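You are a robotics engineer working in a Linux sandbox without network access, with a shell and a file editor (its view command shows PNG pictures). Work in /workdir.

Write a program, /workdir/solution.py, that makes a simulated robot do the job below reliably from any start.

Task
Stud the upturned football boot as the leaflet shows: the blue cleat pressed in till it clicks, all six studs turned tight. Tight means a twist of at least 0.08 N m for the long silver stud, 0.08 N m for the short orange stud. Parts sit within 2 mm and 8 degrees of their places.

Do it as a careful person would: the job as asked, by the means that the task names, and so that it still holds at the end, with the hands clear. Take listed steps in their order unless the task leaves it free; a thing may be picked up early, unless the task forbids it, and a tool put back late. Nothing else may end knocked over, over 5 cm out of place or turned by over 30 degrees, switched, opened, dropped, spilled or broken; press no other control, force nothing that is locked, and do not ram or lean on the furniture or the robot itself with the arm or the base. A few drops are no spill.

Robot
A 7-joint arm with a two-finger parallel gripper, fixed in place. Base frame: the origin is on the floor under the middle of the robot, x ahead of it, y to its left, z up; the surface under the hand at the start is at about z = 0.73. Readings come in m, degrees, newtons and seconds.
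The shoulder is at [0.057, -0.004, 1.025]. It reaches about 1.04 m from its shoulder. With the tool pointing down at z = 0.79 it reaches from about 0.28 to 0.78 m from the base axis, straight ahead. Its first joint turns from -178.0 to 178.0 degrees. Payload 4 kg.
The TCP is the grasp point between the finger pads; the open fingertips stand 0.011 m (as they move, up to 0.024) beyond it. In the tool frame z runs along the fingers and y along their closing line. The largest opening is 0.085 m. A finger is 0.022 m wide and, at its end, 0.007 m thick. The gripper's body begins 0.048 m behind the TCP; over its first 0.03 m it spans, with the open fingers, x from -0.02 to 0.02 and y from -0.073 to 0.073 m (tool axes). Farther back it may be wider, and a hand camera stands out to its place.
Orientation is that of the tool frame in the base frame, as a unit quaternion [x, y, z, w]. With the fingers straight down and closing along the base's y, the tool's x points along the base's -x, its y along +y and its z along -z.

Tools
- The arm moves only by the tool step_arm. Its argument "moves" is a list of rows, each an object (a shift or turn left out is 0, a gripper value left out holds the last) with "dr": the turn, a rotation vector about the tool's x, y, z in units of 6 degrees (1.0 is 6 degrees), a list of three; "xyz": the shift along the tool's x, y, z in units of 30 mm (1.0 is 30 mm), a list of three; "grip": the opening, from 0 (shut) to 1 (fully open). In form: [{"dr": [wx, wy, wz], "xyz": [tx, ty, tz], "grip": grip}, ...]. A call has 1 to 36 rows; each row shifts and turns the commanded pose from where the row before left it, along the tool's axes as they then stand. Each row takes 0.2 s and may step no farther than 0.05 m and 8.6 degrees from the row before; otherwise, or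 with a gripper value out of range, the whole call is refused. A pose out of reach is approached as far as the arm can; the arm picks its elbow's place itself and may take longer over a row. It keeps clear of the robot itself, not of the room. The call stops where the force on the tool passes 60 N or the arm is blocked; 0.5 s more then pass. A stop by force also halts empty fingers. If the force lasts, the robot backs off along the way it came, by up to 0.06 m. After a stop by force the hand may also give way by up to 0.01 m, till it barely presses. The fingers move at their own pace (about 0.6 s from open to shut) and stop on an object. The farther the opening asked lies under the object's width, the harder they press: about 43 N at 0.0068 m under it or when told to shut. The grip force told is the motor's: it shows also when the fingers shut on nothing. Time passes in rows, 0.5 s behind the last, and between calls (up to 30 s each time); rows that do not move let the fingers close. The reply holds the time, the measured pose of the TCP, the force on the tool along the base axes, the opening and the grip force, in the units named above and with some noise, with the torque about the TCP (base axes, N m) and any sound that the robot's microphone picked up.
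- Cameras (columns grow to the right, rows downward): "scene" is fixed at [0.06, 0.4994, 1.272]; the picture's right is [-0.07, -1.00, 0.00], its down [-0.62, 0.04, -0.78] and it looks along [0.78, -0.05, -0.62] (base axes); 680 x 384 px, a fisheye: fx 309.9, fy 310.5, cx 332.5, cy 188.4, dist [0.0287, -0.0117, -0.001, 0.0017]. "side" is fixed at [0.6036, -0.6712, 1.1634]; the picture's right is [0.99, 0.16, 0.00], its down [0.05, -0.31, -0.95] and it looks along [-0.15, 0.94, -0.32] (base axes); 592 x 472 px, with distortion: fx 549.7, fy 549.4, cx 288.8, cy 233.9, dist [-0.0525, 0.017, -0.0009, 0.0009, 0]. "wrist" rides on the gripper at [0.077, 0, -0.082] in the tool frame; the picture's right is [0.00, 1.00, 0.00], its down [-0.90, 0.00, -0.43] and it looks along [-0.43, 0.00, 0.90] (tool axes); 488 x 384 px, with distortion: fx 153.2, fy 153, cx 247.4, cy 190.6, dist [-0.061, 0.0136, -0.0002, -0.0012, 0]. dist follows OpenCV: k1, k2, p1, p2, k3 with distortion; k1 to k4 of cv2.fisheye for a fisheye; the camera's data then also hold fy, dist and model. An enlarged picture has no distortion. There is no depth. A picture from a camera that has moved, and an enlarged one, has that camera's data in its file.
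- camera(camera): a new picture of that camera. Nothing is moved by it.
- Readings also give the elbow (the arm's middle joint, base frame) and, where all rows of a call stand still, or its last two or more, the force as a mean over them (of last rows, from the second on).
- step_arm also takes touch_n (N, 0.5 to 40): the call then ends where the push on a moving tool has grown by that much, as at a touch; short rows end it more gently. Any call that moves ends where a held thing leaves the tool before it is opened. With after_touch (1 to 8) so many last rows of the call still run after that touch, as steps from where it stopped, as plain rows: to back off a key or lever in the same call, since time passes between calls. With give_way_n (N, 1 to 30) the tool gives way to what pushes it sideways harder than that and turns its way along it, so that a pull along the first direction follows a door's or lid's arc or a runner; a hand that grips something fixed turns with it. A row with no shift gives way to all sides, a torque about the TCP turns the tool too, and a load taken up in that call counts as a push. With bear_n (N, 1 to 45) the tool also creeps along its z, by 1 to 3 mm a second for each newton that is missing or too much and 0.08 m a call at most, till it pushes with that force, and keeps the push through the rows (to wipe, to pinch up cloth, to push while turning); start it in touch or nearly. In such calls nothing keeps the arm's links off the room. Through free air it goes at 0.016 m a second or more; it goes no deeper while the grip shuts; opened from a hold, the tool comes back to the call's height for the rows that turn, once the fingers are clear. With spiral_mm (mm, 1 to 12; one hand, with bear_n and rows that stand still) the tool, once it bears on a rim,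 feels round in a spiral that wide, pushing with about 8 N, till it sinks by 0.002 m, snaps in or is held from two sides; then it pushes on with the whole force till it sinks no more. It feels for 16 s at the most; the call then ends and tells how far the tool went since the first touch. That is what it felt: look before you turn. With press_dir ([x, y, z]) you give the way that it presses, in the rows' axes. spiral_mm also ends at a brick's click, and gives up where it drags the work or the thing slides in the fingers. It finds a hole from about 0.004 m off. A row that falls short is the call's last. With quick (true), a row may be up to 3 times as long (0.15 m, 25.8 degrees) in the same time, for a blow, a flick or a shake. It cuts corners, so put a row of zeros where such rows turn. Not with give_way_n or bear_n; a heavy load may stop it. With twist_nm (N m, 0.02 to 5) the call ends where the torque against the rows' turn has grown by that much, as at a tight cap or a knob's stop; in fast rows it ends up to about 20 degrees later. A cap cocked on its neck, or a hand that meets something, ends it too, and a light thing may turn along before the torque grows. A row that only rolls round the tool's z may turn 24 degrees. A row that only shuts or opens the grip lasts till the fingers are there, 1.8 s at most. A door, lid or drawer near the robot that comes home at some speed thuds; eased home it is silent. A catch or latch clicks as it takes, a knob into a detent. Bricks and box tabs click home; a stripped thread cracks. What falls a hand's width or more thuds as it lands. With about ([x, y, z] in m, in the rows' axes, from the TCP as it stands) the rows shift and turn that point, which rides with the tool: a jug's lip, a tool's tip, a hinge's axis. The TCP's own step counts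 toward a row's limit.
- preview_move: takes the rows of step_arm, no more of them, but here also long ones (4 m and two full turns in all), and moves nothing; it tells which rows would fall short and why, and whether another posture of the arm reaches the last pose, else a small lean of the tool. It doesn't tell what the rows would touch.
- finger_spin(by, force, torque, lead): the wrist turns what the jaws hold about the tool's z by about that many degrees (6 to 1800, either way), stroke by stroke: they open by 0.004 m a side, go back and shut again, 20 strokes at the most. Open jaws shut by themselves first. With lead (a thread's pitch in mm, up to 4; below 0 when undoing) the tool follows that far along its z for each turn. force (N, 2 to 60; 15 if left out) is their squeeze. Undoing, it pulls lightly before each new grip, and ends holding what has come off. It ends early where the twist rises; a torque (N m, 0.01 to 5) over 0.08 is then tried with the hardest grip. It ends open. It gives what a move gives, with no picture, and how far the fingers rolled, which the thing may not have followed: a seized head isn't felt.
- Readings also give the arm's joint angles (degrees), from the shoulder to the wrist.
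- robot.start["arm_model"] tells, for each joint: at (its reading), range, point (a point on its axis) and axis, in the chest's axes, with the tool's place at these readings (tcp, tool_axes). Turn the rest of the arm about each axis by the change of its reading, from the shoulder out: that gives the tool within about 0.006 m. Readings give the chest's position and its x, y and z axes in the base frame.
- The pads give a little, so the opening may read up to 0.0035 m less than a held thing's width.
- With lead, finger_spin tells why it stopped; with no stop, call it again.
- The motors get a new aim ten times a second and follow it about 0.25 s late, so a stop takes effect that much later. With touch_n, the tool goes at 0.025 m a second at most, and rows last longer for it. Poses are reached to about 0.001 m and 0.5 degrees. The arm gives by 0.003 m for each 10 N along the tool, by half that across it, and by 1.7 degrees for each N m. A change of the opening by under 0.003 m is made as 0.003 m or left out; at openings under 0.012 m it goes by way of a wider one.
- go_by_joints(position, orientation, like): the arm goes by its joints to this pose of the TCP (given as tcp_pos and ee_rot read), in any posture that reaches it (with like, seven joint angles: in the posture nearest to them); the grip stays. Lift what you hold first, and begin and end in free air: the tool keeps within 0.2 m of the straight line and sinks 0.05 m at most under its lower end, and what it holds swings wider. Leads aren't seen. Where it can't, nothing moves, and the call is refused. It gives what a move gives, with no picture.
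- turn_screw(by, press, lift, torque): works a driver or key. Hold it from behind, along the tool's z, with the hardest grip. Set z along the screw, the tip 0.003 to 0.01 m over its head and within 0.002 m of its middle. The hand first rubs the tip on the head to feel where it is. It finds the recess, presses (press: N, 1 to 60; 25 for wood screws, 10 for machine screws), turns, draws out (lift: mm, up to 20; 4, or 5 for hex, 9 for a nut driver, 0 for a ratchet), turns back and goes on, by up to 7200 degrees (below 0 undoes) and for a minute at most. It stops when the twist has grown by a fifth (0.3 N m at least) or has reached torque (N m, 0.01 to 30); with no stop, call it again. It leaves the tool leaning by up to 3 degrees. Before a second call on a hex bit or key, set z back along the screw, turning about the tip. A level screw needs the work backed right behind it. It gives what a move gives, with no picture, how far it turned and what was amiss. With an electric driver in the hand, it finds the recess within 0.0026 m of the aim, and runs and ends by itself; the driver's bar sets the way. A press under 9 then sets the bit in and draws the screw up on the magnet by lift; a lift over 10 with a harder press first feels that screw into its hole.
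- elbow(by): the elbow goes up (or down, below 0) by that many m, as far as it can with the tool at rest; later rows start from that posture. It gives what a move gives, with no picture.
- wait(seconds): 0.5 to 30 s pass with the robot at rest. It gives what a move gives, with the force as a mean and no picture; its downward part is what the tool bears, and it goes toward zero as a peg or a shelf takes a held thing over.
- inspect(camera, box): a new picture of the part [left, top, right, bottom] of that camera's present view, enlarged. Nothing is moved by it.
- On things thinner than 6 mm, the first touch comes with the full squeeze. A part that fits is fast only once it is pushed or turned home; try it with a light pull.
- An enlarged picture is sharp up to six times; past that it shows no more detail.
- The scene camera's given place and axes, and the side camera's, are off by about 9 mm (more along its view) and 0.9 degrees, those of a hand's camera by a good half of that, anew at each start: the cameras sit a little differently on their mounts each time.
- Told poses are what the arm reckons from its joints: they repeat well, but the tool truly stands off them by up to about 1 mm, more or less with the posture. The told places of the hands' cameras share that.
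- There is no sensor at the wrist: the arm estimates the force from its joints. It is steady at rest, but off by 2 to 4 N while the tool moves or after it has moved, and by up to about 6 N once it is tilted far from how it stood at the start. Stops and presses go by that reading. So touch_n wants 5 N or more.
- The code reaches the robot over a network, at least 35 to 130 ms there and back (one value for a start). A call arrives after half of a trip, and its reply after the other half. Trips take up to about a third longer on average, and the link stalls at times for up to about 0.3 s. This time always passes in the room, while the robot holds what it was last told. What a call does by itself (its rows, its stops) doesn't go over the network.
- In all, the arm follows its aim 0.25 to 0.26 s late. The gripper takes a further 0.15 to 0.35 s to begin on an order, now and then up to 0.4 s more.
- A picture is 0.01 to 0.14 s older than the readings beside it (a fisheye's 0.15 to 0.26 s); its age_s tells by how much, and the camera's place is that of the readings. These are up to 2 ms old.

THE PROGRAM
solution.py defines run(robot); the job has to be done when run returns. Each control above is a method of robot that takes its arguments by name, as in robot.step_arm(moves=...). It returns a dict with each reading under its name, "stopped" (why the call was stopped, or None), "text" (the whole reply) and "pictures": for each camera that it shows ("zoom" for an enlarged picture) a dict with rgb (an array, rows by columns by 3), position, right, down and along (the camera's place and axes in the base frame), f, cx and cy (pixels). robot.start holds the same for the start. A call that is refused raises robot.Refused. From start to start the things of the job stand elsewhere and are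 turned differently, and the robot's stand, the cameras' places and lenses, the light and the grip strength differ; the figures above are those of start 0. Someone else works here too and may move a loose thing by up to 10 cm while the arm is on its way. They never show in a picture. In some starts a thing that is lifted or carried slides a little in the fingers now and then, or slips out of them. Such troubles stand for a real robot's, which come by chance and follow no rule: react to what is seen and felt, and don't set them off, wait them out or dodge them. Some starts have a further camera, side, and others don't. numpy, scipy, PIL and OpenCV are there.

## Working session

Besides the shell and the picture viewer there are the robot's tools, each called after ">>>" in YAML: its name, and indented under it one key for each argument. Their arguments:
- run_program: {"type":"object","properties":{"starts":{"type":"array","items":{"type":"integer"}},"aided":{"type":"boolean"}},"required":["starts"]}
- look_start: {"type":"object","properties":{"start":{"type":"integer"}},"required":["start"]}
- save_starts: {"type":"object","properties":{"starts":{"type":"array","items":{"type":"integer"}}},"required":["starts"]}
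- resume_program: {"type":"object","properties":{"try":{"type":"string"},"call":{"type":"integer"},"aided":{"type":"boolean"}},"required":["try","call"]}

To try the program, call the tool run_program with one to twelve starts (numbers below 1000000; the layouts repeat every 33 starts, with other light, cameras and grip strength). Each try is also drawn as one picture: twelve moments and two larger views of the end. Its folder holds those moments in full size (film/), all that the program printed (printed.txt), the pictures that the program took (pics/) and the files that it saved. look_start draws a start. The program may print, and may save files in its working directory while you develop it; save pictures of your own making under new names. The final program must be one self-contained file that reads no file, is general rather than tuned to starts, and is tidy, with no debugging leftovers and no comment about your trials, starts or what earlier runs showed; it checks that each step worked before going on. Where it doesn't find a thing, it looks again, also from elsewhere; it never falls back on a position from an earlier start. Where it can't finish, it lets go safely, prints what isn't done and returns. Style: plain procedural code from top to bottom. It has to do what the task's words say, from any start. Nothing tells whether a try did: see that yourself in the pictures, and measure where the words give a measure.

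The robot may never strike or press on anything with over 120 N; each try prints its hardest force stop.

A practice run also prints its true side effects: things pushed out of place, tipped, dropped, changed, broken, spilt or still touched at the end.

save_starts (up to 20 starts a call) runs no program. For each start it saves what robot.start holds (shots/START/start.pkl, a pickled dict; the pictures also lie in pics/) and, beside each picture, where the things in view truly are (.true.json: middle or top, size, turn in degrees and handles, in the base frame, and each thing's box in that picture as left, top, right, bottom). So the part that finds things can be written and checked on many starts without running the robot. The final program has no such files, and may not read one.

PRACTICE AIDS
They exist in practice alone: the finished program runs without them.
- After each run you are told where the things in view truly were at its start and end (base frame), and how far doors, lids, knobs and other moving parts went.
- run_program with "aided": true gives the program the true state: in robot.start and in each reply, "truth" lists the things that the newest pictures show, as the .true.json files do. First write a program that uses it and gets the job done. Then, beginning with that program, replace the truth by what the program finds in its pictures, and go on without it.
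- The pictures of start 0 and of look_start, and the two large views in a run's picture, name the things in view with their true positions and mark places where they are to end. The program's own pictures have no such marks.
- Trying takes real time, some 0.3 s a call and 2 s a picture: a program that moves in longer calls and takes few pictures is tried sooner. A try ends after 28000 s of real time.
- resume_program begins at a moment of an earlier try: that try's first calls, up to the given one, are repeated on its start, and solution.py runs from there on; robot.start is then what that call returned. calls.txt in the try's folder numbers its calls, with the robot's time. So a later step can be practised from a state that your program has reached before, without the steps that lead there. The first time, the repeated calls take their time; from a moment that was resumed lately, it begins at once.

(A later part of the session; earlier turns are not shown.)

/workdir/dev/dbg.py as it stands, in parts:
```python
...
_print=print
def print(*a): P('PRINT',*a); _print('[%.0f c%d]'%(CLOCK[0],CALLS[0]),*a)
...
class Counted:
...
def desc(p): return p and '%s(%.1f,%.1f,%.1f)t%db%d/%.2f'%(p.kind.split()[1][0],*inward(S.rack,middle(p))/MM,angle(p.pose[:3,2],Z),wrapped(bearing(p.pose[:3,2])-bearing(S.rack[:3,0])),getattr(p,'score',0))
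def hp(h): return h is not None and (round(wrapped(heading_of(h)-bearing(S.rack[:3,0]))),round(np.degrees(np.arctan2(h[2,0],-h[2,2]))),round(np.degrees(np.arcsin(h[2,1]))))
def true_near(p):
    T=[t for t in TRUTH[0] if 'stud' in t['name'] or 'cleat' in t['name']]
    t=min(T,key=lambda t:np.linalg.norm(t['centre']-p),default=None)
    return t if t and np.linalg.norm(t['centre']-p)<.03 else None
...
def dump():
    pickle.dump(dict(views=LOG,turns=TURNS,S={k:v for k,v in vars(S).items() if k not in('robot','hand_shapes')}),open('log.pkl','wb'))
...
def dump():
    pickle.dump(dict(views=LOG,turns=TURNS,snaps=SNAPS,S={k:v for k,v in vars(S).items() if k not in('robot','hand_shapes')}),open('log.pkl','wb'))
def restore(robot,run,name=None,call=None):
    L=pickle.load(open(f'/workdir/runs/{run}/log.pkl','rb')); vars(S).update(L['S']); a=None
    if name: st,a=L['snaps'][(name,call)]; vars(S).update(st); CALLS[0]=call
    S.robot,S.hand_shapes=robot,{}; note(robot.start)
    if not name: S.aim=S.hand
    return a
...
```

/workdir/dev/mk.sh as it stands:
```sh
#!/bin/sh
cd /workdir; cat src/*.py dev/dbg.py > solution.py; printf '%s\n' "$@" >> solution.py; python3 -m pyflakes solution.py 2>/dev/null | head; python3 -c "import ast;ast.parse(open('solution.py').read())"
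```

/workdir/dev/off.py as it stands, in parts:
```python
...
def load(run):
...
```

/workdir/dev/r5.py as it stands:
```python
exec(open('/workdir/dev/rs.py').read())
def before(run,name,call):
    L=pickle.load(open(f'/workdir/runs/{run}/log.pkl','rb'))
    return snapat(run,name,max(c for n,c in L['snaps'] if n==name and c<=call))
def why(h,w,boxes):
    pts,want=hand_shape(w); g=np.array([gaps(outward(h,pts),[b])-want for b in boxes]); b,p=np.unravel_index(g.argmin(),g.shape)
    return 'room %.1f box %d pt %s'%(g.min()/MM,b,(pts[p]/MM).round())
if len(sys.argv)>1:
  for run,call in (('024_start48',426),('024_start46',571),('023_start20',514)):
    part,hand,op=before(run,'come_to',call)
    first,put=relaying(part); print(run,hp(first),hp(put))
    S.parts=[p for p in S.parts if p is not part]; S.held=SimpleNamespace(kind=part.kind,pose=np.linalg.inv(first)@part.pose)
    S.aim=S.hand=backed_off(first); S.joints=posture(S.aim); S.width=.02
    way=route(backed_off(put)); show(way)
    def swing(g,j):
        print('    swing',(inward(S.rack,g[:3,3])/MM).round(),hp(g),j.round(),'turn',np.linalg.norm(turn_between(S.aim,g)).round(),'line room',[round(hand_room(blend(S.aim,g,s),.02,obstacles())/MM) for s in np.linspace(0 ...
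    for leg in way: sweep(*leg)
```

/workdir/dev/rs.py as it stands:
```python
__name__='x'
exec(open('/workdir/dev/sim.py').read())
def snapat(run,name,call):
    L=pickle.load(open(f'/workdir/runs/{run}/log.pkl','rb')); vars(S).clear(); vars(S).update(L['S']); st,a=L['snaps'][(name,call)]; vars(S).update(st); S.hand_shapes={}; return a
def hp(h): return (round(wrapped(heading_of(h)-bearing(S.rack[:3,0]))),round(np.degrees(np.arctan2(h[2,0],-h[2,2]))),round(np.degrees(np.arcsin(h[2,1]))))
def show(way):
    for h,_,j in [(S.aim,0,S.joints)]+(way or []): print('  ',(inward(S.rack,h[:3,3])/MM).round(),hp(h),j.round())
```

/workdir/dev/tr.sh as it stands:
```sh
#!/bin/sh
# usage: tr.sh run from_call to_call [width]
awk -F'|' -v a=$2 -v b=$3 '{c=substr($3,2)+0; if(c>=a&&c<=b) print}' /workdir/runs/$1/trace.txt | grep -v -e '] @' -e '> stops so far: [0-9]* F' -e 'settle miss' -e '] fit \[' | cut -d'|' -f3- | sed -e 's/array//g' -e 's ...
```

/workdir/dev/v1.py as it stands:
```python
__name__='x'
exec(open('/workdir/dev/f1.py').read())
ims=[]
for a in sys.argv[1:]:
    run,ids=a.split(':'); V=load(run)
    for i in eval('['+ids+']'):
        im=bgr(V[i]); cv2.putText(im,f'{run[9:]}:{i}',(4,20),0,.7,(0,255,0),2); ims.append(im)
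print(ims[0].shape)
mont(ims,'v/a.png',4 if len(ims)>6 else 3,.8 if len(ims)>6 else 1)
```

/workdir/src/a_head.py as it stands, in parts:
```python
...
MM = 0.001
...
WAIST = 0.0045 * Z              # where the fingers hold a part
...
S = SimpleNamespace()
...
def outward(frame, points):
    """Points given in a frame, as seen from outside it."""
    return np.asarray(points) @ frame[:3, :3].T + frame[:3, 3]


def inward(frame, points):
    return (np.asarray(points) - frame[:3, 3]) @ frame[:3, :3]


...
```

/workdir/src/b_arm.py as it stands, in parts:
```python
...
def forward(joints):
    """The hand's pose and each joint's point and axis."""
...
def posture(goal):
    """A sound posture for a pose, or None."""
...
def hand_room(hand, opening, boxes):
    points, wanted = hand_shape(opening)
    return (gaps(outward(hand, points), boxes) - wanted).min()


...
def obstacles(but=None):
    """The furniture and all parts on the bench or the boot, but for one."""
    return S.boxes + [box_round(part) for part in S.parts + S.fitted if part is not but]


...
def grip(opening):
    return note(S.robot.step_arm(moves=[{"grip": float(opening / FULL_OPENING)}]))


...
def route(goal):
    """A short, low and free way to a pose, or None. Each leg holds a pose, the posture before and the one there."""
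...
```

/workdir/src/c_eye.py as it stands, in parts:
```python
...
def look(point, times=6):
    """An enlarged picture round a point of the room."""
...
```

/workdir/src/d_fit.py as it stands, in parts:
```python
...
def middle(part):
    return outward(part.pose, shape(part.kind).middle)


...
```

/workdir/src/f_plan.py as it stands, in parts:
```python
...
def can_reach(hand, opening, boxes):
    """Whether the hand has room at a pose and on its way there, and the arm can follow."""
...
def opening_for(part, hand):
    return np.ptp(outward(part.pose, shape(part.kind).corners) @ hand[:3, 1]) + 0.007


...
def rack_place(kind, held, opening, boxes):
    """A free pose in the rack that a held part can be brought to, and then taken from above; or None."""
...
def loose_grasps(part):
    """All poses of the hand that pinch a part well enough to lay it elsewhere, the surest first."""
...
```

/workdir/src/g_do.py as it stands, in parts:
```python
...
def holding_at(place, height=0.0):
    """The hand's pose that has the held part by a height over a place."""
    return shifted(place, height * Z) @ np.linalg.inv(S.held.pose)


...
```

```bash
cd /workdir && cp dev/final_v1.txt solution.py; ls -la runs/049_*/log.pkl | awk '{printf "%d ", $5/1e6}'; echo; sh dev/tr.sh 049_start117 30 185 200 | grep -v "None TRUE None\|identify orange\|identify silver\|leaflet"; echo; sh dev/tr.sh 049_start121 420 540 200 | grep -v "None TRUE None\|identify orange\|leaflet"; echo;  sh dev/tr.sh 049_start124 30 175 200 | grep -v "None TRUE None\|identify orange\|identify silver\|leaflet"
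```

```text
10 41 9 9 10 29 12 15 30 10 9 11 
c36|v19] bench [ 2.11 -2.27 13.4 ] [-0.11 0.2 -0.82] 1.0013 rack [609.37 78.78 746.36] -44.62 boot [ -0.05 158.09 117.04] -44.67
c36|v19] work namespace(heading=90, lean=10, stroke=0, seat=([0.76, 0.15, 0.86]), turned=None)
c43|v22] identify cleat [-11. 39. -8.] c(-10.1,39.1,-10.2)t90b125/1.60 TRUE ('centre', ([-0.36, 0.73, 0.18]), 90)
c56|v31] survey c(-10.1,39.1,-10.2)t90b125/1.60 o(-149.4,94.3,-8.0)t90b-16/1.26 o(205.9,51.0,-8.0)t90b-10/1.23 o(94.1,68.2,-8.0)t90b53/1.17 o(32.9,-28.7,-8.0)t90b-139/1.05 s(-217.6,-20.2,-8.0)t90b-53/
c56|v31] move relay c(-10.1,39.1,-10.2)t90b125/1.60 (-55, 0, 0) (-45, 0, 0) [-82.47 46.47 -14.5 ]
c60|v32] identify cleat [-10. 39. -10.] c(-9.3,39.1,-10.2)t90b125/1.46 TRUE ('centre', ([0.19, 0.13, 0.18]), 90)
c64|v32] pick None w20.8
c71|v33] identify cleat [-80. 44. -10.] c(-79.8,44.1,-10.2)t90b135/1.44 TRUE ('centre', ([-0.47, 0.18, 0.18]), 90)
c71|v33] move take c(-79.8,44.1,-10.2)t90b135/1.44 (135, 0, 0) False False
c76|v34] identify cleat [-80. 44. -10.] None TRUE ('centre', None, 90)
c76|v34] PRINT Setback: the blue cleat is not where it was seen.
c86|v37] identify cleat [-81. 44. -8.] c(-80.9,43.7,-10.2)t90b135/1.61 TRUE ('centre', ([-1.56, 0.73, 0.18]), 90)
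c100|v47] survey c(-80.9,43.7,-10.2)t90b135/1.41 o(-149.4,94.4,-8.0)t90b-16/1.26 o(205.8,51.1,-8.0)t90b-10/1.23 o(94.2,68.3,-8.0)t90b53/1.19 o(33.1,-28.6,-8.0)t90b-139/1.04 s(-217.7,-20.1,-8.0)t90b-53
c100|v47] move take c(-80.9,43.7,-10.2)t90b135/1.41 (135, 0, 0) False False
c104|v48] identify cleat [-81. 44. -10.] None TRUE ('centre', None, 90)
c104|v48] PRINT Setback: the blue cleat is not where it was seen.
c114|v51] identify cleat [-81. 44. -8.] c(-81.2,43.6,-10.2)t90b136/1.59 TRUE ('centre', ([-1.76, 0.83, 0.18]), 90)
c128|v61] survey o(206.3,51.4,-8.0)t90b-10/1.33 o(-149.4,94.4,-8.0)t90b-16/1.26 c(-81.2,43.6,-10.2)t90b136/1.19 o(94.1,68.2,-8.0)t90b53/1.18 o(33.0,-28.6,-8.0)t90b-139/1.03 s(153.2,74.4,-8.0)t90b112/0
c128|v61] move take c(-81.2,43.6,-10.2)t90b136/1.19 (136, 0, 0) False False
c132|v62] identify cleat [-81. 44. -10.] None TRUE ('centre', None, 90)
c132|v62] PRINT Setback: the blue cleat is not where it was seen.
c142|v65] identify cleat [-81. 44. -8.] c(-81.3,43.2,-10.2)t90b136/1.52 TRUE ('centre', ([-2.16, 0.63, 0.18]), 90)
c154|v75] survey o(205.4,51.8,-8.0)t90b-11/1.37 o(-149.6,93.9,-8.0)t90b-16/1.29 o(32.8,-29.0,-8.0)t90b-139/1.23 o(93.9,67.9,-8.0)t90b53/1.15 s(-217.7,-19.8,-8.0)t90b-53/1.00 c(-81.3,43.2,-10.2)t90b136
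c154|v75] move take c(-81.3,43.2,-10.2)t90b136/0.92 (136, 0, 0) False False
c158|v76] identify cleat [-81. 43. -10.] None TRUE ('centre', None, 90)
c158|v76] PRINT Setback: the blue cleat is not where it was seen.
c168|v79] identify cleat [-81. 44. -8.] c(-80.7,44.0,-10.2)t90b135/1.58 TRUE ('centre', ([-1.16, 0.83, 0.18]), 90)
c178|v87] survey o(205.7,52.5,-8.0)t90b-10/1.44 o(-149.1,94.9,-8.0)t90b-16/1.23 o(94.3,68.5,-8.0)t90b53/1.21 o(33.3,-28.2,-8.0)t90b-138/1.04 s(153.5,74.9,-8.0)t90b112/0.99 s(-217.8,-20.0,-8.0)t90b-53/
c178|v87] move take c(-80.7,44.0,-10.2)t90b135/0.78 (135, -4, 0) False False
c182|v88] identify cleat [-81. 44. -10.] None TRUE ('centre', None, 90)
c182|v88] PRINT Setback: the blue cleat is not where it was seen.

c434|v59] ran 2121 total 2181
c437|v60] standing 34 {'name': 'long silver stud', 'centre': [0.636, 0.166, 0.87], 'size': [0.016, 0.018, 0.025], 'yaw': -115.0, 'tilt': 0, 'foot_top_z': [0.857, 0.882]}
c444|v60] ran 20 total 2200
c444|v60] work namespace(heading=60, lean=0, stroke=120, seat=([0.6 , 0.14, 0.86]), turned=None)
c455|v68] identify silver [-49. 64. -8.] s(-50.3,62.5,-8.0)t90b3/0.84 TRUE ('silver', ([-2.21, 1.25, 0.54]), 90)
c456|v69] survey o(199.9,-38.6,-8.0)t90b165/1.05 o(39.2,56.2,-8.0)t90b163/1.03 o(-92.9,34.4,-8.0)t90b-175/0.99 o(-14.1,-33.3,-8.0)t90b-83/0.98 s(-50.3,62.5,-8.0)t90b3/0.84
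c456|v69] move relay s(-50.3,62.5,-8.0)t90b3/0.84 (-87, -8, 0) (-170, -8, 0) [180.69 39.12 -12.97]
c460|v70] identify silver [-50. 63. -8.] s(-49.7,62.1,-8.0)t90b3/1.17 TRUE ('silver', ([-2.11, 0.55, 0.54]), 90)
c464|v70] pick None w24.8
c473|v71] identify silver [180. 38. -3.] s(180.4,38.9,-7.7)t104b-80/1.03 TRUE ('silver', ([-2.07, 2. , 0.83]), 104)
c473|v71] move take s(180.4,38.9,-7.7)t104b-80/1.03 (-80, -14, 0) False False
c478|v72] identify silver [180. 39. -8.] s(181.4,38.3,-7.7)t104b-80/1.24 TRUE ('silver', ([-1.82, 0.82, 0.83]), 104)
c481|v72] PRINT Setback: the fingers missed the long silver stud.
c497|v81] identify silver [185. 43. -8.] s(183.0,43.3,-7.7)t104b-80/0.79 TRUE ('silver', ([-2.11, 1.25, 0.83]), 104)
c497|v81] survey o(199.8,-38.8,-8.0)t90b165/1.05 o(39.0,56.2,-8.0)t90b163/1.00 o(-93.3,34.2,-8.0)t90b-176/0.98 o(-14.4,-33.5,-8.0)t90b-83/0.96 s(183.0,43.3,-7.7)t104b-80/0.59
c497|v81] move take s(183.0,43.3,-7.7)t104b-80/0.59 (-81, -14, 0) False False
c501|v82] identify silver [183. 43. -8.] s(184.0,42.3,-7.7)t104b-80/1.25 TRUE ('silver', ([-2.16, -0.13, 0.83]), 104)
c504|v82] PRINT Setback: the fingers missed the long silver stud.
c517|v88] identify silver [189. 47. -8.] s(185.3,45.8,-7.7)t104b-82/0.88 TRUE ('silver', ([-1.81, 1.45, 0.83]), 104)
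c527|v94] survey o(200.3,-38.7,-8.0)t90b165/1.10 o(39.5,56.1,-8.0)t90b162/1.02 o(-92.9,34.3,-8.0)t90b-176/0.91 o(-14.1,-33.6,-8.0)t90b-83/0.90 s(185.3,45.8,-7.7)t104b-82/0.68
c527|v94] move take s(185.3,45.8,-7.7)t104b-82/0.68 (-82, -14, 0) False False
c531|v95] identify silver [185. 46. -8.] s(185.6,44.8,-7.7)t104b-82/1.23 TRUE ('silver', ([-2.25, 0.46, 0.83]), 104)
c534|v95] PRINT Setback: the fingers missed the long silver stud.

c36|v19] bench [-2.78 3.18 -3.06] [-0.1 0.28 -0.77] 1.0036 rack [573.19 113.48 746.65] -44.83 boot [ -0.15 158.23 116.58] -44.84
c36|v19] work namespace(heading=0, lean=10, stroke=0, seat=([0.73, 0.18, 0.86]), turned=None)
c44|v23] identify cleat [187. 17. -8.] c(190.2,17.5,-10.2)t90b19/1.43 TRUE ('centre', ([-0.56, -0.14, 0.47]), 90)
c56|v33] survey c(190.2,17.5,-10.2)t90b19/1.43 o(-2.3,39.1,-8.0)t90b178/1.29 o(-196.2,-25.6,-8.0)t90b109/1.27 o(-216.0,28.0,-8.0)t90b124/1.24 o(-34.9,29.1,-8.0)t90b161/1.14 s(54.2,55.5,-8.0)t90b144/1.
c56|v33] move take c(190.2,17.5,-10.2)t90b19/1.43 (20, 0, 0) False False
c60|v34] identify cleat [190. 18. -10.] c(190.5,17.2,-10.2)t90b19/1.33 TRUE ('centre', ([-0.58, -0.65, 0.47]), 90)
c64|v34] pick None w20.7
c66|v35] held w20.7 prior [-8.04 0. -4.98] a90 fit [-8.12 0.6 -5.04] a90 1.57 free [-8.19 0.6 -4.89] a91 1.64 TRUE (([-7.39, 0.1 , -4.4 ]), 90, 90)
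c72|v36] held w20.7 prior [-8.12 0. -5.04] a90 fit [-12.72 0.14 -5.05] a90 1.14 free [-12.51 0.16 -5.26] a92 1.37 TRUE (([-9.95, 0.13, -6.44]), 0, 0)
c74|v36] touch -3.14 off [-0.02 0.01] (90, 90, 0)
c75|v36] in -3.16 off [ 0.1 -0.02]
c79|v37] identify cleat [138. -0. 2.] None TRUE ('centre', None, 90)
c79|v37] PRINT Setback: the blue cleat did not stay where it was put.
c90|v40] identify cleat [145. 12. -8.] c(137.7,10.6,5.8)t90b93/1.37 TRUE ('centre', ([-0.68, -0.02, 0.47]), 90)
c104|v52] survey c(137.7,10.6,5.8)t90b93/1.37 o(-2.4,39.3,-8.0)t90b178/1.31 o(-196.0,-25.7,-8.0)t90b109/1.27 o(-215.8,28.0,-8.0)t90b125/1.23 o(-35.1,29.3,-8.0)t90b161/1.15 s(54.1,55.6,-8.0)t90b144/1.0
c104|v52] move relay c(137.7,10.6,5.8)t90b93/1.37 (-87, 0, 0) (80, 0, 0) [179.39 35.55 -14.5 ]
c108|v53] identify cleat [138. 11. 6.] c(138.0,10.0,5.8)t90b93/1.32 TRUE ('centre', ([-0.89, -0.68, 0.47]), 90)
c112|v53] pick None w20.7
c119|v54] identify cleat [180. 39. -10.] c(180.5,38.1,-10.2)t90b-99/1.27 TRUE ('centre', ([-0.95, -0.76, 0.47]), 90)
c119|v54] move take c(180.5,38.1,-10.2)t90b-99/1.27 (-99, 0, 0) False False
c123|v55] identify cleat [180. 38. -10.] c(180.2,37.6,-10.2)t90b-99/1.42 TRUE ('centre', ([-1.48, -0.84, 0.47]), 90)
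c127|v55] pick None w20.7
c129|v56] held w20.7 prior [-7.74 0. -4.78] a90 fit [-8.05 0. -5.02] a90 1.42 free [-8.12 0. -4.87] a91 1.49 TRUE (([-9.69, 0.13, -4.41]), 90, 90)
c132|v56] > stopped: the held thing left the tool; the commanded pose is now the measured one F [0.1, 0.2, -0.9]
c132|v56] PRINT Setback: the arm was stopped on its way: the held thing left the tool; the commanded pose is now the measured one.
c158|v70] identify cleat [150. 220. -8.] c(151.0,228.9,-10.2)t90b-90/1.28 TRUE ('centre', ([-2.38, -0.64, 0.47]), 90)
c160|v72] survey c(151.0,228.9,-10.2)t90b-90/1.28 o(-196.0,-25.8,-8.0)t90b109/1.26 o(-215.9,27.8,-8.0)t90b125/1.21 o(-2.4,39.1,-8.0)t90b179/1.20 o(-34.9,29.0,-8.0)t90b161/1.15 s(54.5,55.4,-8.0)t90b145
c160|v72] NO MOVE
c170|v73] NO MOVE
c170|v73] PRINT Setback: the hand cannot get at a blue cleat.
```

```bash
cd /workdir && python3 dev/v1.py 049_start117:33,34,88 049_start121:71,72,82,95 049_start124:35,36,37,56,70; grep -h bench runs/049_*/trace.txt | cut -d']' -f2- | sed 's/  */ /g'
```

```text
(385, 488, 3)
 bench [4.47 0.7 5.84] [ 0. 0.53 -0.7 ] 1.0032 rack [537.77 7.89 746.56] -44.84 boot [ -0.18 158.2 116.69] -44.85
 bench [ 2.11 -2.27 13.4 ] [-0.11 0.2 -0.82] 1.0013 rack [609.37 78.78 746.36] -44.62 boot [ -0.05 158.09 117.04] -44.67
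 bench [-5.71 -3.58 -0.68] [-0.18 0.02 -0.24] 0.9993 rack [437.45 424.99 745.77] -89.95 boot [ -0.18 158.09 117.17] -89.95
 bench [2.81 4.11 3.29] [ 0.07 -0.12 0.69] 0.9993 rack [504.24 -26.84 745.26] -45.1 boot [ -0.17 158.11 116.96] -45.09
 bench [-1.23 1.63 0.73] [0.41 0.38 0.11] 0.9999 rack [609.92 7.77 745.97] -45.1 boot [ -0.18 158.08 117.12] -45.12
 bench [-2.33 1.31 2.75] [ 0.19 -0.44 0.75] 1.0018 rack [572.46 -26.55 746.54] -44.79 boot [ 0.09 158.32 116.65] -44.87
 bench [ 2.18 -2.73 6.95] [ 0.1 -0.32 0.05] 1.0009 rack [468.5 8.28 746.5 ] -45.03 boot [ -0.32 157.98 117.32] -45.01
 bench [ -0.07 0.17 -13.33] [-0.06 0.1 -0. ] 1.0011 rack [608.27 8.14 746.9 ] -44.82 boot [ 0.09 158.09 116.44] -44.89
 bench [-2.78 3.18 -3.06] [-0.1 0.28 -0.77] 1.0036 rack [573.19 113.48 746.65] -44.83 boot [ -0.15 158.23 116.58] -44.84
 bench [-0.76 2.73 -1.96] [-0.46 -0.23 0.14] 0.9996 rack [539.23 8.74 746.15] -44.93 boot [ -0.16 158.06 117.25] -44.96
 bench [4.19 2.74 3.58] [-0.13 -0.29 -0.1 ] 1.001 rack [ 275.24 -488.01 746.29] -180.0 boot [ 0.01 157.85 117.2 ] 179.95
 bench [-0.44 -1.57 13.78] [ 0.31 -0.29 -0.53] 1.0002 rack [ 387.12 -375.25 745.69] -90.03 boot [ -0.12 158.03 116.98] -90.06
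```

View /workdir/v/a.png

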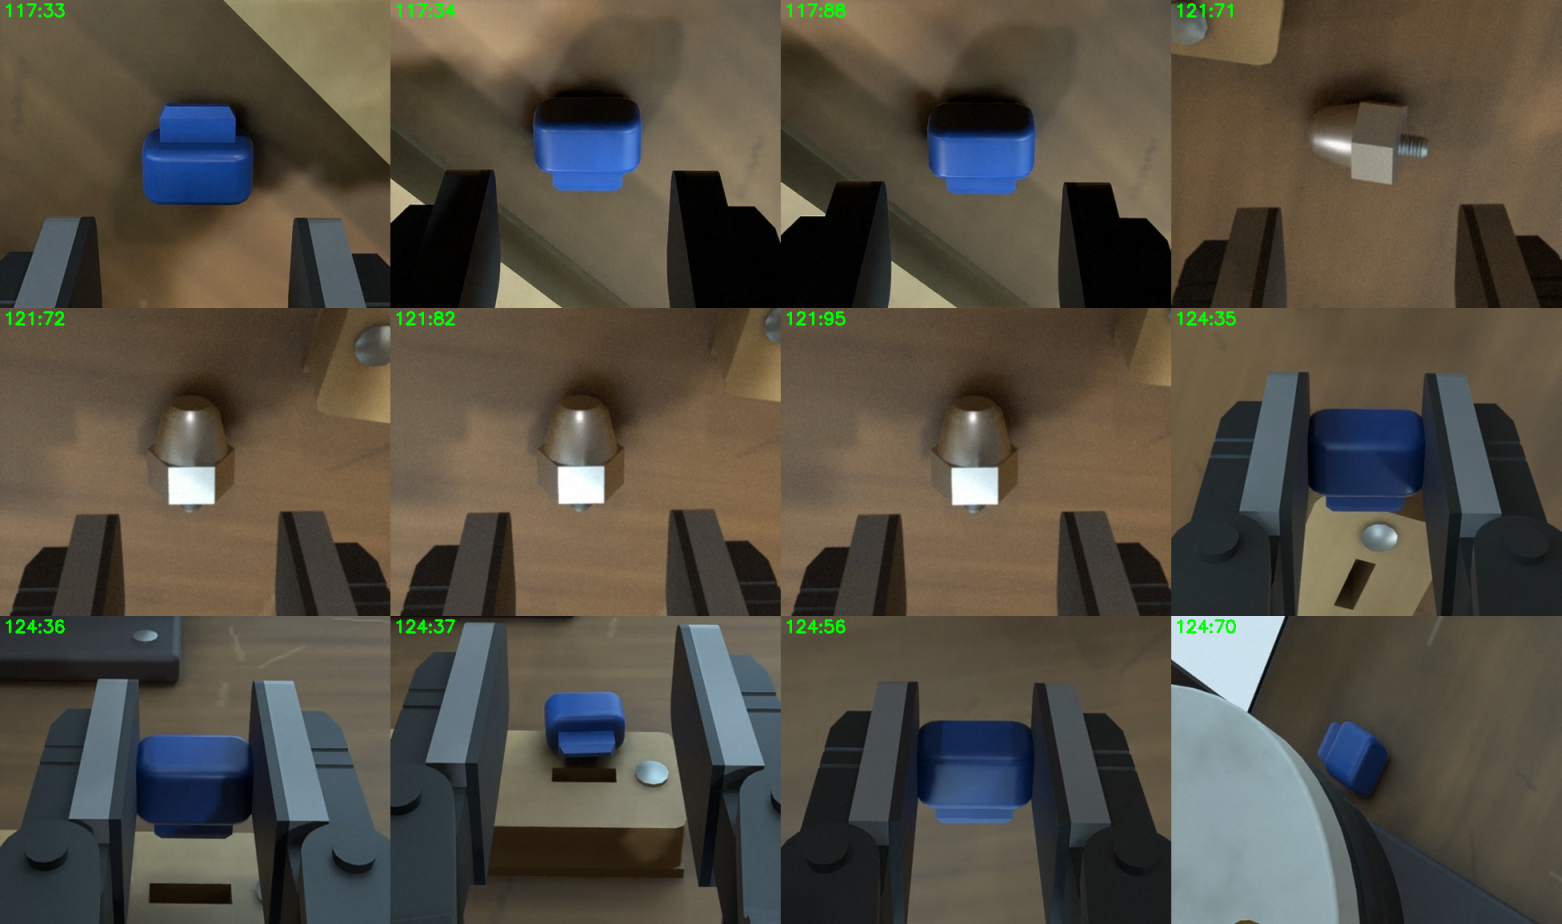

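```bash
cd /workdir && cat > dev/r10.py <<'EOF'
import sys; sys.argv=sys.argv[:1]
exec(open('/workdir/dev/r5.py').read())
for c in (478,501,531):
    part,hand,op=before('049_start121','come_to',c)
    print('part in hand',inward(hand,outward(part.pose,WAIST))/MM,op,hp(hand),why(hand,op,obstacles(part)))
before('049_start124','stand_in_rack',129)
place=rack_place(S.held.kind, S.held.pose, S.width + 0.005, obstacles())
way=route(holding_at(place,.026)); show(way)
for g,a,b in way:
    print([tuple((inward(S.rack,forward(j)[0][:3,3])/MM).round().astype(int).tolist()) for j in np.linspace(a,b,6)])
before('049_start124','survey',140); show([])
EOF
python3 dev/r10.py; sed -n '128,138p' runs/049_start124/calls.txt;  sed -n '476,486p' runs/049_start121/calls.txt; cat dev/x19.py; grep -h -A3 'left the tool\|slipped' runs/049_start12[03]/trace.txt | cut -c1-200 | head -40;  sh dev/tr.sh 049_start123 80 135 200 | grep -v "None TRUE None\|identify orange\|identify silver\|leaflet"
```

```text
part in hand [-5.8 -0.  -3. ] 0.02548000000000005 (-80, -14, 0) room 1.3 box 0 pt [11. 12.  0.]
part in hand [-5.8  0.  -3. ] 0.02548000000000005 (-81, -14, 0) room 1.3 box 0 pt [11. 12.  0.]
part in hand [-5.8  0.  -3. ] 0.02548000000000005 (-82, -14, 0) room 1.3 box 0 pt [11. 12.  0.]
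   [179.  30.  20.] (-100, 0, 0) [   2.   62.    3.   51.   -3.   67. -144.]
   [169.  30.  34.] (-56, 8, -26) [  11.   48.    3.   88.   34.   26. -141.]
   [138.  80. 159.] (90, 90, 0) [-20.  64.   2. 100.  66. -85. -15.]
   [138.   5.  36.] (90, 90, 0) [-28.  80.   3.  96.  74. -91.  -5.]
[(180, 30, 21), (192, 18, 18), (199, 12, 20), (199, 12, 24), (190, 19, 30), (169, 30, 34)]
[(169, 30, 34), (208, 74, 21), (218, 107, 25), (202, 124, 48), (172, 117, 93), (138, 80, 159)]
[(138, 80, 159), (141, 66, 133), (143, 51, 108), (143, 36, 83), (141, 20, 59), (138, 5, 36)]
   [212.  96.  69.] (38, 44, -34) [ -6.  52.   3.  98.  54. -33. -76.]
128 207.0 s step_arm
129 207.1 s inspect
130 212.9 s go_by_joints
131 216.8 s go_by_joints
132 218.3 s go_by_joints
133 219.2 s step_arm
134 220.7 s step_arm
135 222.7 s step_arm
136 223.9 s step_arm
137 224.7 s step_arm
138 230.4 s go_by_joints
476 628.1 s go_by_joints
477 628.9 s step_arm
478 628.9 s inspect
479 630.9 s step_arm
480 632.9 s step_arm
481 634.1 s step_arm
482 634.9 s step_arm
483 636.8 s step_arm
484 638.8 s step_arm
485 640.0 s step_arm
486 640.8 s step_arm
def run(robot):
    R=Counted(robot); now=R.start; R.start=pickle.load(open('/workdir/shots/19/start.pkl','rb')); set_up(R); note(now); S.aim=S.hand
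    try:
        S.mount_error=pose(turn([-.27,-.22,0],1),np.array([5.23,1.67,.47])*MM); S.focal_error=1.0004
        S.rack=pose(turn(Z,-90.35),[.43636,.42507,.74591]); S.boot=pose(turn(Z,-90.39),outward(S.rack,[-.00018,.15801,.11694])); S.boxes=furniture()
        S.fitted=[SimpleNamespace(kind=k,pose=pose(S.boot[:3,:3],outward(S.boot,t))) for k,t in JOBS[:6]]
        global ATTEMPTS; ATTEMPTS=2
        _print(fit_part(*JOBS[6]))
    finally: dump()
[ 235| 181|c101|v38]    > stopped: the held thing left the tool; the commanded pose is now the measured one F [-1.0, 2.8, -2.3]
[ 235| 181|c101|v38] PRINT Setback: the arm was stopped on its way: the held thing left the tool; the commanded pose is now the measured one.
[ 237| 186|c105|v38] @ survey
[ 242| 191|c109|v39] leaflet [-154.46   75.55  -13.97]
[ 250| 191|c111|v41] identify cleat [154.  92.  -8.] c(155.7,92.2,-10.2)t90b89/1.47 TRUE ('centre', array([ 0.17, -0.46, -0.21]), 90)
--
[1375|1584|c1184|v188]    > stopped in row 3: the held thing left the tool; the commanded pose is now the measured one F [0.2, -2.9, 1.1]
[1375|1584|c1184|v188] PRINT Setback: the hand was stopped while turning: stopped in row 3: the held thing left the tool; the commanded pose is now the measured one.
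[1379|1591|c1191|v189] standing 15 {'name': 'short orange stud', 'centre': [0.761, 0.122, 0.867], 'size': [0.016, 0.018, 0.02], 'yaw': -15.0, 'tilt': 0, 'foot_top_z': [0.857, 0.877]}
[1379|1591|c1191|v189] @ screw_stud
[1381|1593|c1194|v190] standing 15 {'name': 'short orange stud', 'centre': [0.761, 0.122, 0.867], 'size': [0.016, 0.018, 0.02], 'yaw': -15.0, 'tilt': 0, 'foot_top_z': [0.857, 0.877]}
[1387|1602|c1200|v190]    > stopped in row 3: the held thing left the tool; the commanded pose is now the measured one F [0.3, -1.4, -0.2]
[1387|1602|c1200|v190] PRINT Setback: the hand was stopped while turning: stopped in row 3: the held thing left the tool; the commanded pose is now the measured one.
[1391|1609|c1207|v191] standing 14 {'name': 'short orange stud', 'centre': [0.761, 0.122, 0.867], 'size': [0.016, 0.018, 0.02], 'yaw': -15.0, 'tilt': 0, 'foot_top_z': [0.857, 0.877]}
[1391|1609|c1207|v191] @ screw_stud
[1393|1611|c1210|v192] standing 15 {'name': 'short orange stud', 'centre': [0.761, 0.122, 0.867], 'size': [0.016, 0.018, 0.02], 'yaw': -15.0, 'tilt': 0, 'foot_top_z': [0.857, 0.877]}
--
[1981|2411|c1783|v228]    > stopped in row 3: the held thing left the tool; the commanded pose is now the measured one F [-0.2, -1.4, 0.3]
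[1981|2411|c1783|v228] PRINT Setback: the hand was stopped while turning: stopped in row 3: the held thing left the tool; the commanded pose is now the measured one.
[1986|2419|c1790|v229] standing 25 {'name': 'short orange stud', 'centre': [0.801, 0.069, 0.867], 'size': [0.016, 0.018, 0.02], 'yaw': 175.0, 'tilt': 0, 'foot_top_z': [0.857, 0.877]}
[1986|2419|c1790|v229] @ screw_stud
[1987|2421|c1793|v230] standing 25 {'name': 'short orange stud', 'centre': [0.801, 0.069, 0.867], 'size': [0.016, 0.018, 0.02], 'yaw': 175.0, 'tilt': 0, 'foot_top_z': [0.857, 0.877]}
c81|v41] identify cleat [181. 39. -10.] c(179.6,39.3,-10.2)t90b-113/1.39 TRUE ('centre', ([-1.66, 0.4 , 0.72]), 90)
c85|v41] pick None w21.1
c87|v42] held w21.1 prior [-11.63 -0. -1.76] a82 fit [-11.55 0.47 -1.7 ] a82 1.31 free [-11.67 0.46 -1.62] a83 1.46 TRUE (([-12.06, -0.55, -1.18]), 90, 90)
c92|v43] held w20.8 prior [-11.55 -0. -1.7 ] a82 fit [-4.66 0.37 3.76] a82 1.11 free [-4.48 0.3 4.37] a69 1.47 TRUE (([0.48, 0.76, 7.03]), 81, 0)
c95|v44] touch -3.80 off [ 0.21 -0.23] (90, 69, 0)
c96|v44] in -5.96 off [ 0.24 -0.13]
c103|v45] identify cleat [ 58. 157. 124.] c(60.1,155.8,122.3)t90b-89/1.26 TRUE ('centre', ([-0.29, -0.76, 0.17]), 90)
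c103|v45] standing None {'name': 'blue centre cleat', 'centre': [0.761, 0.077, 0.869], 'size': [0.021, 0.012, 0.019], 'yaw': 135.0, 'tilt': 90, 'foot_top_z': [0.863, 0.875]}
c103|v45] PRINT Setback: the cleat did not stay in its slot.
c110|v46] identify cleat [ 58. 157. 124.] c(60.0,155.8,122.3)t90b-89/1.30 TRUE ('centre', ([-0.29, -0.66, 0.17]), 90)
c110|v46] standing None {'name': 'blue centre cleat', 'centre': [0.761, 0.077, 0.869], 'size': [0.021, 0.012, 0.019], 'yaw': 135.0, 'tilt': 90, 'foot_top_z': [0.863, 0.875]}
```

```bash
cd /workdir && for d in runs/02[6-9]* runs/03* runs/04[0-2]*; do echo "== $d $(wc -l < $d/printed.txt)"; tail -3 $d/printed.txt | cut -c1-220; done; tail -32 runs/042*/solution.py
```

```text
== runs/026_start26 4
144.7 [258. -13.  37.] (-68, 0, -27) 0.0209 32.1 [-12.    -0.61  -1.39]
the arm was stopped on its way: the held thing left the tool; the commanded pose is now the measured one
[267.82 -10.99  48.52] (-51, 7, -32)
== runs/027_start26 3
0.0209 17.9 [-12.17   0.19  -1.12]
149.9 [147.  80. 159.] (51, 60, -18) 0.0209 18.3
152.8 [138.   3.  39.] (90, 82, 0) 0.0209 17.9
== runs/028_start19 4
877.0 [ 68.  30. 104.] (175, -8, 2) 0.0167 0.0
880.9 [186.  45.  64.] (80, -24, 0) 0.0167 0.1
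881.9 [186.  45.  25.] (80, -24, 0) 0.0167 0.1
== runs/029_start26 3
0.0209 31.5 [-12.17   0.19  -1.12]
150.7 [147.  80. 159.] (51, 60, -18) 0.0209 31.9
153.6 [138.   3.  39.] (90, 82, 0) 0.0209 31.5
== runs/030_start19 4
874.4 [ 67.  30. 104.] (175, -9, 2) 0.0185 44.7
878.3 [186.  45.  64.] (80, -24, 0) 0.0185 44.5
879.3 [186.  45.  25.] (80, -24, 0) 0.0185 45.1
== runs/031_start26 5
[152.19  18.42  42.62] (86, 80, -2)
[('blue ce', [152.0, 77.0, -7.0])]
[('blue ce', [152.0, 77.0, -7.0])]
== runs/032_start19 5
[-18.45  76.02  41.66] (-105, -21, 1)
[('short o', [77.0, 31.0, -8.0]), ('short o', [-92.0, 69.0, -8.0]), ('short o', [100.0, 33.0, -8.0]), ('short o', [26.0, 189.0, 126.0])]
[('short o', [77.0, 31.0, -8.0]), ('short o', [-92.0, 69.0, -8.0]), ('short o', [100.0, 33.0, -8.0]), ('short o', [26.0, 189.0, 126.0])]
== runs/033_start26 10
    for g,a,b in (way+[(g,b,a) for g,a,b in way[::-1]])*10:
                                            ~~~^^^^^^
TypeError: 'NoneType' object is not subscriptable
== runs/034_start19 10
    for g,a,b in (way+[(g,b,a) for g,a,b in way[::-1]])*10:
                                            ~~~^^^^^^
TypeError: 'NoneType' object is not subscriptable
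== runs/035_start26 5
[147.23  74.05 147.45] (50, 59, -19)
[('blue ce', [112.0, 68.0, -7.0])]
[('blue ce', [112.0, 68.0, -7.0])]
== runs/036_start19 5
[61.05 37.77 97.02] (-176, -10, 2)
[('short o', [77.0, 31.0, -8.0]), ('short o', [-92.0, 69.0, -8.0]), ('short o', [97.0, 137.0, 6.0]), ('short o', [26.0, 189.0, 126.0])]
[('short o', [77.0, 31.0, -8.0]), ('short o', [-92.0, 69.0, -8.0]), ('short o', [97.0, 137.0, 6.0]), ('short o', [26.0, 189.0, 126.0])]
== runs/037_start26 5
[190.57  16.66  21.32] (-103, 2, -9)
[('blue ce', [174.0, -17.0, -6.0])]
[('blue ce', [174.0, -17.0, -6.0])]
== runs/038_start19 2
871.7 0.0185 45.0 [ 6.17  0.12 -5.06]
1056.6 0.0156 44.9 [  6.45  -0.2  -10.97]
== runs/039_start48 5
[172.41  36.67  29.9 ] (-14, 21, -10)
[('blue ce', [242.0, 16.0, -10.0])]
[('blue ce', [242.0, 16.0, -10.0])]
== runs/040_start65 15
    return pose(frame[:3, :3], frame[:3, 3] + by)
                ~~~~~^^^^^^^^
TypeError: 'NoneType' object is not subscriptable
== runs/041_start29 2
('025_start29', 'stand_in_rack', 77) 144.9 0.0211 30.0 [-11.23   0.27  -1.7 ]
388.1 0.0209 29.6 [-11.17   0.12  -2.22]
== runs/042_start19 4
[1486 c873] Setback: no loose short orange stud was found.
[1862 c980] Setback: no loose short orange stud was found.
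False
def run(robot):
    try: _run(Counted(robot))
    except Exception: P(traceback.format_exc()); _print('CRASH',traceback.format_exc()[-300:])
    finally: P('END'); _print('end t=%.0f real=%.0f calls=%d views=%d fitted=%d'%(CLOCK[0],time.time()-T0,CALLS[0],len(LOG),len(S.fitted))); dump()
import copy
SNAPS={}
def snap(name):
    def before(*a,**k): SNAPS[(name,CALLS[0])]=copy.deepcopy(({k:v for k,v in vars(S).items() if k not in('robot','hand_shapes','lens')},a)); P('@',name)
    wrap(name,lambda *a,**k:None,before)
for _n in ('survey','come_to','rake','shift_leaflet','stand_in_rack','fit_part','set_in','press_cleat','screw_stud'):
    if _n in globals(): snap(_n)
def dump():
    pickle.dump(dict(views=LOG,turns=TURNS,snaps=SNAPS,S={k:v for k,v in vars(S).items() if k not in('robot','hand_shapes')}),open('log.pkl','wb'))
def restore(robot,run,name=None,call=None):
    L=pickle.load(open(f'/workdir/runs/{run}/log.pkl','rb')); vars(S).update(L['S']); a=None
    if name: st,a=L['snaps'][(name,call)]; vars(S).update(st); CALLS[0]=call
    S.robot,S.hand_shapes=robot,{}; note(robot.start)
    if not name: S.aim=S.hand
    return a
def short(full=lambda work:False):
    global screw_stud
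    whole=screw_stud
    def screw_stud(kind,work):
        if full(work): return whole(kind,work)
        stud=standing_part(kind,work); expect(stud is not None,'did not stay in socket'); return stud
short()
def run(robot):
    c=max(c for n,c in pickle.load(open('/workdir/runs/025_start19/log.pkl','rb'))['snaps'] if n=='fit_part')
    a=restore(robot,'025_start19','fit_part',c); S.robot=Counted(robot); S.doubtful=[]
    global ATTEMPTS; ATTEMPTS=3
    try: _print(fit_part(*a))
    finally: dump()
```

```bash
cd /workdir && grep -h '\] in -\?[0-9]' runs/04[89]*/trace.txt runs/02[45]*/trace.txt | sed 's/.*\] in //' | awk '{printf "%.1f\n", int($1*2-0.5)/2}' | sort -n | uniq -c | tr '\n' ';'; echo; cat dev/cov.py; cat dev/h9.py; cat > dev/r11.py <<'EOF'
import sys; sys.argv=sys.argv[:1]
exec(open('/workdir/dev/r5.py').read())
before('049_start124','shift_leaflet',165)
part=S.parts[0]; B=obstacles(part); print(desc(part))
G=[h for h in loose_grasps(part) if hand_room(h,opening_for(part,h),B)>.0005]
print(len(G),sorted(set(hp(h) for h in G))[::5])
W=[np.linalg.norm(outward(h,-S.arm.hand_length*Z)-S.arm.shoulder) for h in G]
for i in np.argsort(W)[:12]: print(hp(G[i]),round(W[i],3),posture(G[i]),can_reach(G[i],opening_for(part,G[i]),B))
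L=pickle.load(open('/workdir/runs/049_start123/log.pkl','rb'))
for (n,c),(st,a) in L['snaps'].items():
    pass
print(S.arm.hand_length,np.linalg.norm(np.diff(S.arm.points[[1,3,5]],axis=0),axis=1))
EOF
python3 dev/r11.py
```

```text
      1 -9.0;      6 -7.5;      9 -7.0;     21 -6.5;     60 -6.0;     62 -5.5;     57 -5.0;     43 -4.5;     20 -4.0;      6 -3.5;      1 -3.0;
__name__='x'
exec(open('/workdir/dev/sim.py').read())
def landing(a):
    rnd=np.random.default_rng(a); s=a%33; setup(s); k=[CLEAT,SILVER,SILVER,ORANGE,ORANGE,ORANGE][rnd.integers(6)]; S.parts=[]
    while True:
        p=np.array([rnd.uniform(-.1,.2),rnd.uniform(0,.1),0])+rnd.uniform(.03,.15)*turn(Z,rnd.uniform(0,360))@X
        if p[1]<-.055 or (abs(p[0])<.2 and p[1]<.075): continue
        tilt,roll,_=RESTS[k][rnd.choice(4,p=[.7,.12,.09,.09])]; c=outward(S.rack,p)
        lev=max(f[2,3]+h[2] for f,h,_ in supports()[:3] if (np.abs(inward(f,c)[:2])<h[:2]).all())
        F=resting(k,turn(Z,rnd.uniform(0,360))@turn(Y,tilt)@turn(Z,roll),c,lev)
        if gaps(outward(F,shape(k).corners),S.boxes[1:]).min()>-1e-5: break
    S.parts=[SimpleNamespace(kind=k,pose=F)]; return k
def job(a):
    kind=landing(a); log='%d L%d %s '%(a,a%33,desc(S.parts[0])); t0=time.time(); work=SimpleNamespace(heading=90,lean=0)
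    try:
        for n in range(6):
            move=next_move(S.parts,work) or shift_leaflet() and next_move(S.parts,work); expect(move,'no move'); deed,part,hand,put=move; S.width=opening_for(part,hand)
            if deed=='rake':
                S.width=RAKE_OPENING; expect(travel(backed_off(hand)),'way to rake'); go(hand); go(put); go(backed_off(put)); part.pose=shifted(part.pose,(put-hand)[:3,3]/1.1)
                c=middle(part); part.pose=resting(kind,part.pose[:3,:3],c,max(f[2,3]+h[2] for f,h,_ in supports()[:3] if (np.abs(inward(f,c)[:2])<h[:2]).all())); log+='R'+str(hp(hand))+desc(part); continue
            expect(travel(backed_off(hand)),'way to part'); go(hand)
            S.parts=[]; S.held=SimpleNamespace(kind=part.kind,pose=np.linalg.inv(hand)@part.pose); S.width-=.007; go(backed_off(hand))
            if put is None: log+='S'; break
            expect(travel(backed_off(put)),'way to put'); F=put@S.held.pose; log+='L%s d%.1f '%(hp(hand),-outward(S.held.pose,WAIST)[2]/MM); tilt=angle(F[:3,2],Z)
            if 70<tilt<110: F=resting(part.kind,turn(Z,bearing(F[:3,2]))@turn(Y,90)@turn(Z,RESTS[part.kind][0][1]),outward(F,shape(part.kind).middle),.73)
            S.parts=[SimpleNamespace(kind=part.kind,pose=F)]; S.held=None
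        else: raise RuntimeError('loop')
    except RuntimeError as e: log+=' FAIL %s'%e
    return log+' SHIFTED'*S.leaflet_shifted+' %.0fs'%(time.time()-t0)
if len(sys.argv)>1:
    cv2.setNumThreads(1)
    for a in eval(sys.argv[1]): print(job(a),flush=True)
__name__='x'
exec(open('/workdir/dev/f1.py').read())
for run in sys.argv[1:]:
  for v in load(run):
    if getattr(v,'tag','')!='held': continue
    guess=v.hand@v.square; m=shape(v.kind).middle; S.held=SimpleNamespace(kind=v.kind)
    T=min(v.truth,key=lambda t:np.linalg.norm(t['centre']-outward(guess,m))); true=inward(v.hand,T['centre'])/MM; pri=outward(v.square,m)/MM
    rolled=np.linalg.norm(turn_between(v.before,v.square))>15
    if not rolled: continue
    I=np.linalg.inv(v.hand); d=lambda F:'%s a%.0f'%((outward(F,m)/MM-true)[[0,2]].round(1),np.degrees(np.arctan2(F[0,2],-F[2,2])))
    f,s=fit_held(v,guess,rolled,[0]); g,b=fit_held(v,guess,rolled,range(-36,37,6))
    print(run[9:],v.id,v.kind[:6],'w%.1f'%(v.width/MM),'prior',d(v.square),'| nom',d(I@f),'%.2f'%s,'| free',d(I@g),'%.2f'%b,'| tilt',T['tilt'],round(angle(g[:3,2],Z)))
c(150,228)t90b-90
0 []
0.3338004276011349 [0.42 0.31]
```

```bash
cd /workdir && (OMP_NUM_THREADS=1 timeout 560 python3 dev/cov.py "range(0,40)" > /tmp/c0.txt & OMP_NUM_THREADS=1 timeout 560 python3 dev/cov.py "range(40,80)" > /tmp/c1.txt; wait); cat /tmp/c0.txt /tmp/c1.txt | wc -l; grep -h FAIL /tmp/c0.txt /tmp/c1.txt | cut -c1-150
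```

```text
80
3 L3 o(53,135)t90b-142  FAIL no move SHIFTED 10s
4 L4 o(73,224)t90b-61  FAIL no move SHIFTED 11s
16 L16 o(33,123)t122b66  FAIL no move SHIFTED 12s
19 L19 o(79,165)t44b64  FAIL no move SHIFTED 10s
20 L20 o(14,123)t90b63  FAIL IK slide SHIFTED 7s
22 L22 o(-70,115)t122b-163  FAIL no move SHIFTED 16s
25 L25 o(47,184)t90b-38  FAIL no move SHIFTED 11s
33 L0 o(35,166)t90b132  FAIL IK slide SHIFTED 4s
35 L2 c(155,175)t90b-106  FAIL no move SHIFTED 9s
36 L3 s(56,188)t90b163  FAIL no move SHIFTED 11s
38 L5 s(27,185)t90b118  FAIL no move SHIFTED 10s
44 L11 o(54,165)t180b103  FAIL no move SHIFTED 6s
45 L12 o(48,134)t90b-89  FAIL no move SHIFTED 10s
46 L13 o(28,122)t90b-174  FAIL no move SHIFTED 14s
49 L16 c(28,181)t90b-170  FAIL no move SHIFTED 5s
54 L21 s(65,238)t90b56  FAIL no move SHIFTED 6s
67 L1 o(94,195)t90b127  FAIL no move SHIFTED 17s
70 L4 o(48,162)t90b-150  FAIL no move SHIFTED 7s
71 L5 o(88,177)t90b-126  FAIL no move SHIFTED 12s
73 L7 o(18,172)t90b-7  FAIL no move SHIFTED 8s
78 L12 o(83,145)t90b-178  FAIL no move SHIFTED 9s
79 L13 c(-49,110)t90b-143  FAIL no move SHIFTED 6s
```

```bash
cd /workdir && sh dev/mk.sh "$(cat <<'EOF'
def run(robot):
    c=max(c for n,c in pickle.load(open('/workdir/runs/049_start121/log.pkl','rb'))['snaps'] if n=='come_to' and c<480)
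    part,hand,op=restore(robot,'049_start121','come_to',c); S.robot=Counted(robot); S.aim=S.hand
    def rep():
        v=look(middle(part)); t=true_near(middle(part)); _print(S.width,S.squeeze,t and (inward(S.hand,t['centre'])/MM,t['tilt']))
    try:
        _print((S.hand-hand)[:3,3]/MM,inward(S.hand,middle(part))/MM); rep()
        for w in (.021,.018,.015,.012): grip(w); rep()
    finally: dump()
EOF
)"
```

```text
(no output)
```

>>> resume_program:
  try: "049_start121"
  call: 480
  aided: true

```text
start 121: the program ran to its end; ended at 638 s after 9 calls; force stops 0; side effects: fb stud0 is still touched; picture: runs/050_start121/film.png
truly, at the start (base frame, m): blue centre cleat middle [0.42, 0.117, 0.736], turned 174.0 degrees; long silver stud middle [0.583, 0.052, 0.738], turned -42.0 degrees; long silver stud middle [0.454, 0.023, 0.738], turned -40.0 degrees; short orange stud middle [0.54, -0.041, 0.738], turned -129.0 degrees; short orange stud middle [0.533, 0.063, 0.738], turned 138.0 degrees; short orange stud middle [0.688, -0.196, 0.738], turned 121.0 degrees; short orange stud middle [0.642, -0.015, 0.738], turned 118.0 degrees
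truly, at the end (base frame, m): blue centre cleat middle [0.726, 0.043, 0.866], turned 135.0 degrees; long silver stud middle [0.73, -0.126, 0.738], turned -125.0 degrees; long silver stud middle [0.636, 0.166, 0.87], turned -115.0 degrees; short orange stud middle [0.54, -0.041, 0.738], turned -129.0 degrees; short orange stud middle [0.533, 0.063, 0.738], turned 138.0 degrees; short orange stud middle [0.688, -0.196, 0.738], turned 121.0 degrees; short orange stud middle [0.642, -0.015, 0.738], turned 118.0 degrees; black heel tip middle [0.807, -0.197, 0.745], turned 45.0 degrees; black heel tip middle [0.853, -0.151, 0.745], turned 45.0 degrees; worn heel tip middle [0.899, -0.272, 0.87], turned 45.0 degrees; worn heel tip middle [0.972, -0.346, 0.87], turned 45.0 degrees
[ 0.09 -0.58 -0.17] [-4.26  0.4  -3.05]
0.026 0.1 (array([-3.61, -2.44, -2.37]), 104)
0.0208 0.2 (array([-3.64, -2.39, -2.15]), 104)
0.018 0.0 (array([-3.09, -1.7 , -2.39]), 104)
0.0155 1.2 (array([-3.8 , -1.05, -0.64]), 104)
0.0135 17.0 (array([-4.11, -1.22,  1.08]), 100)
```

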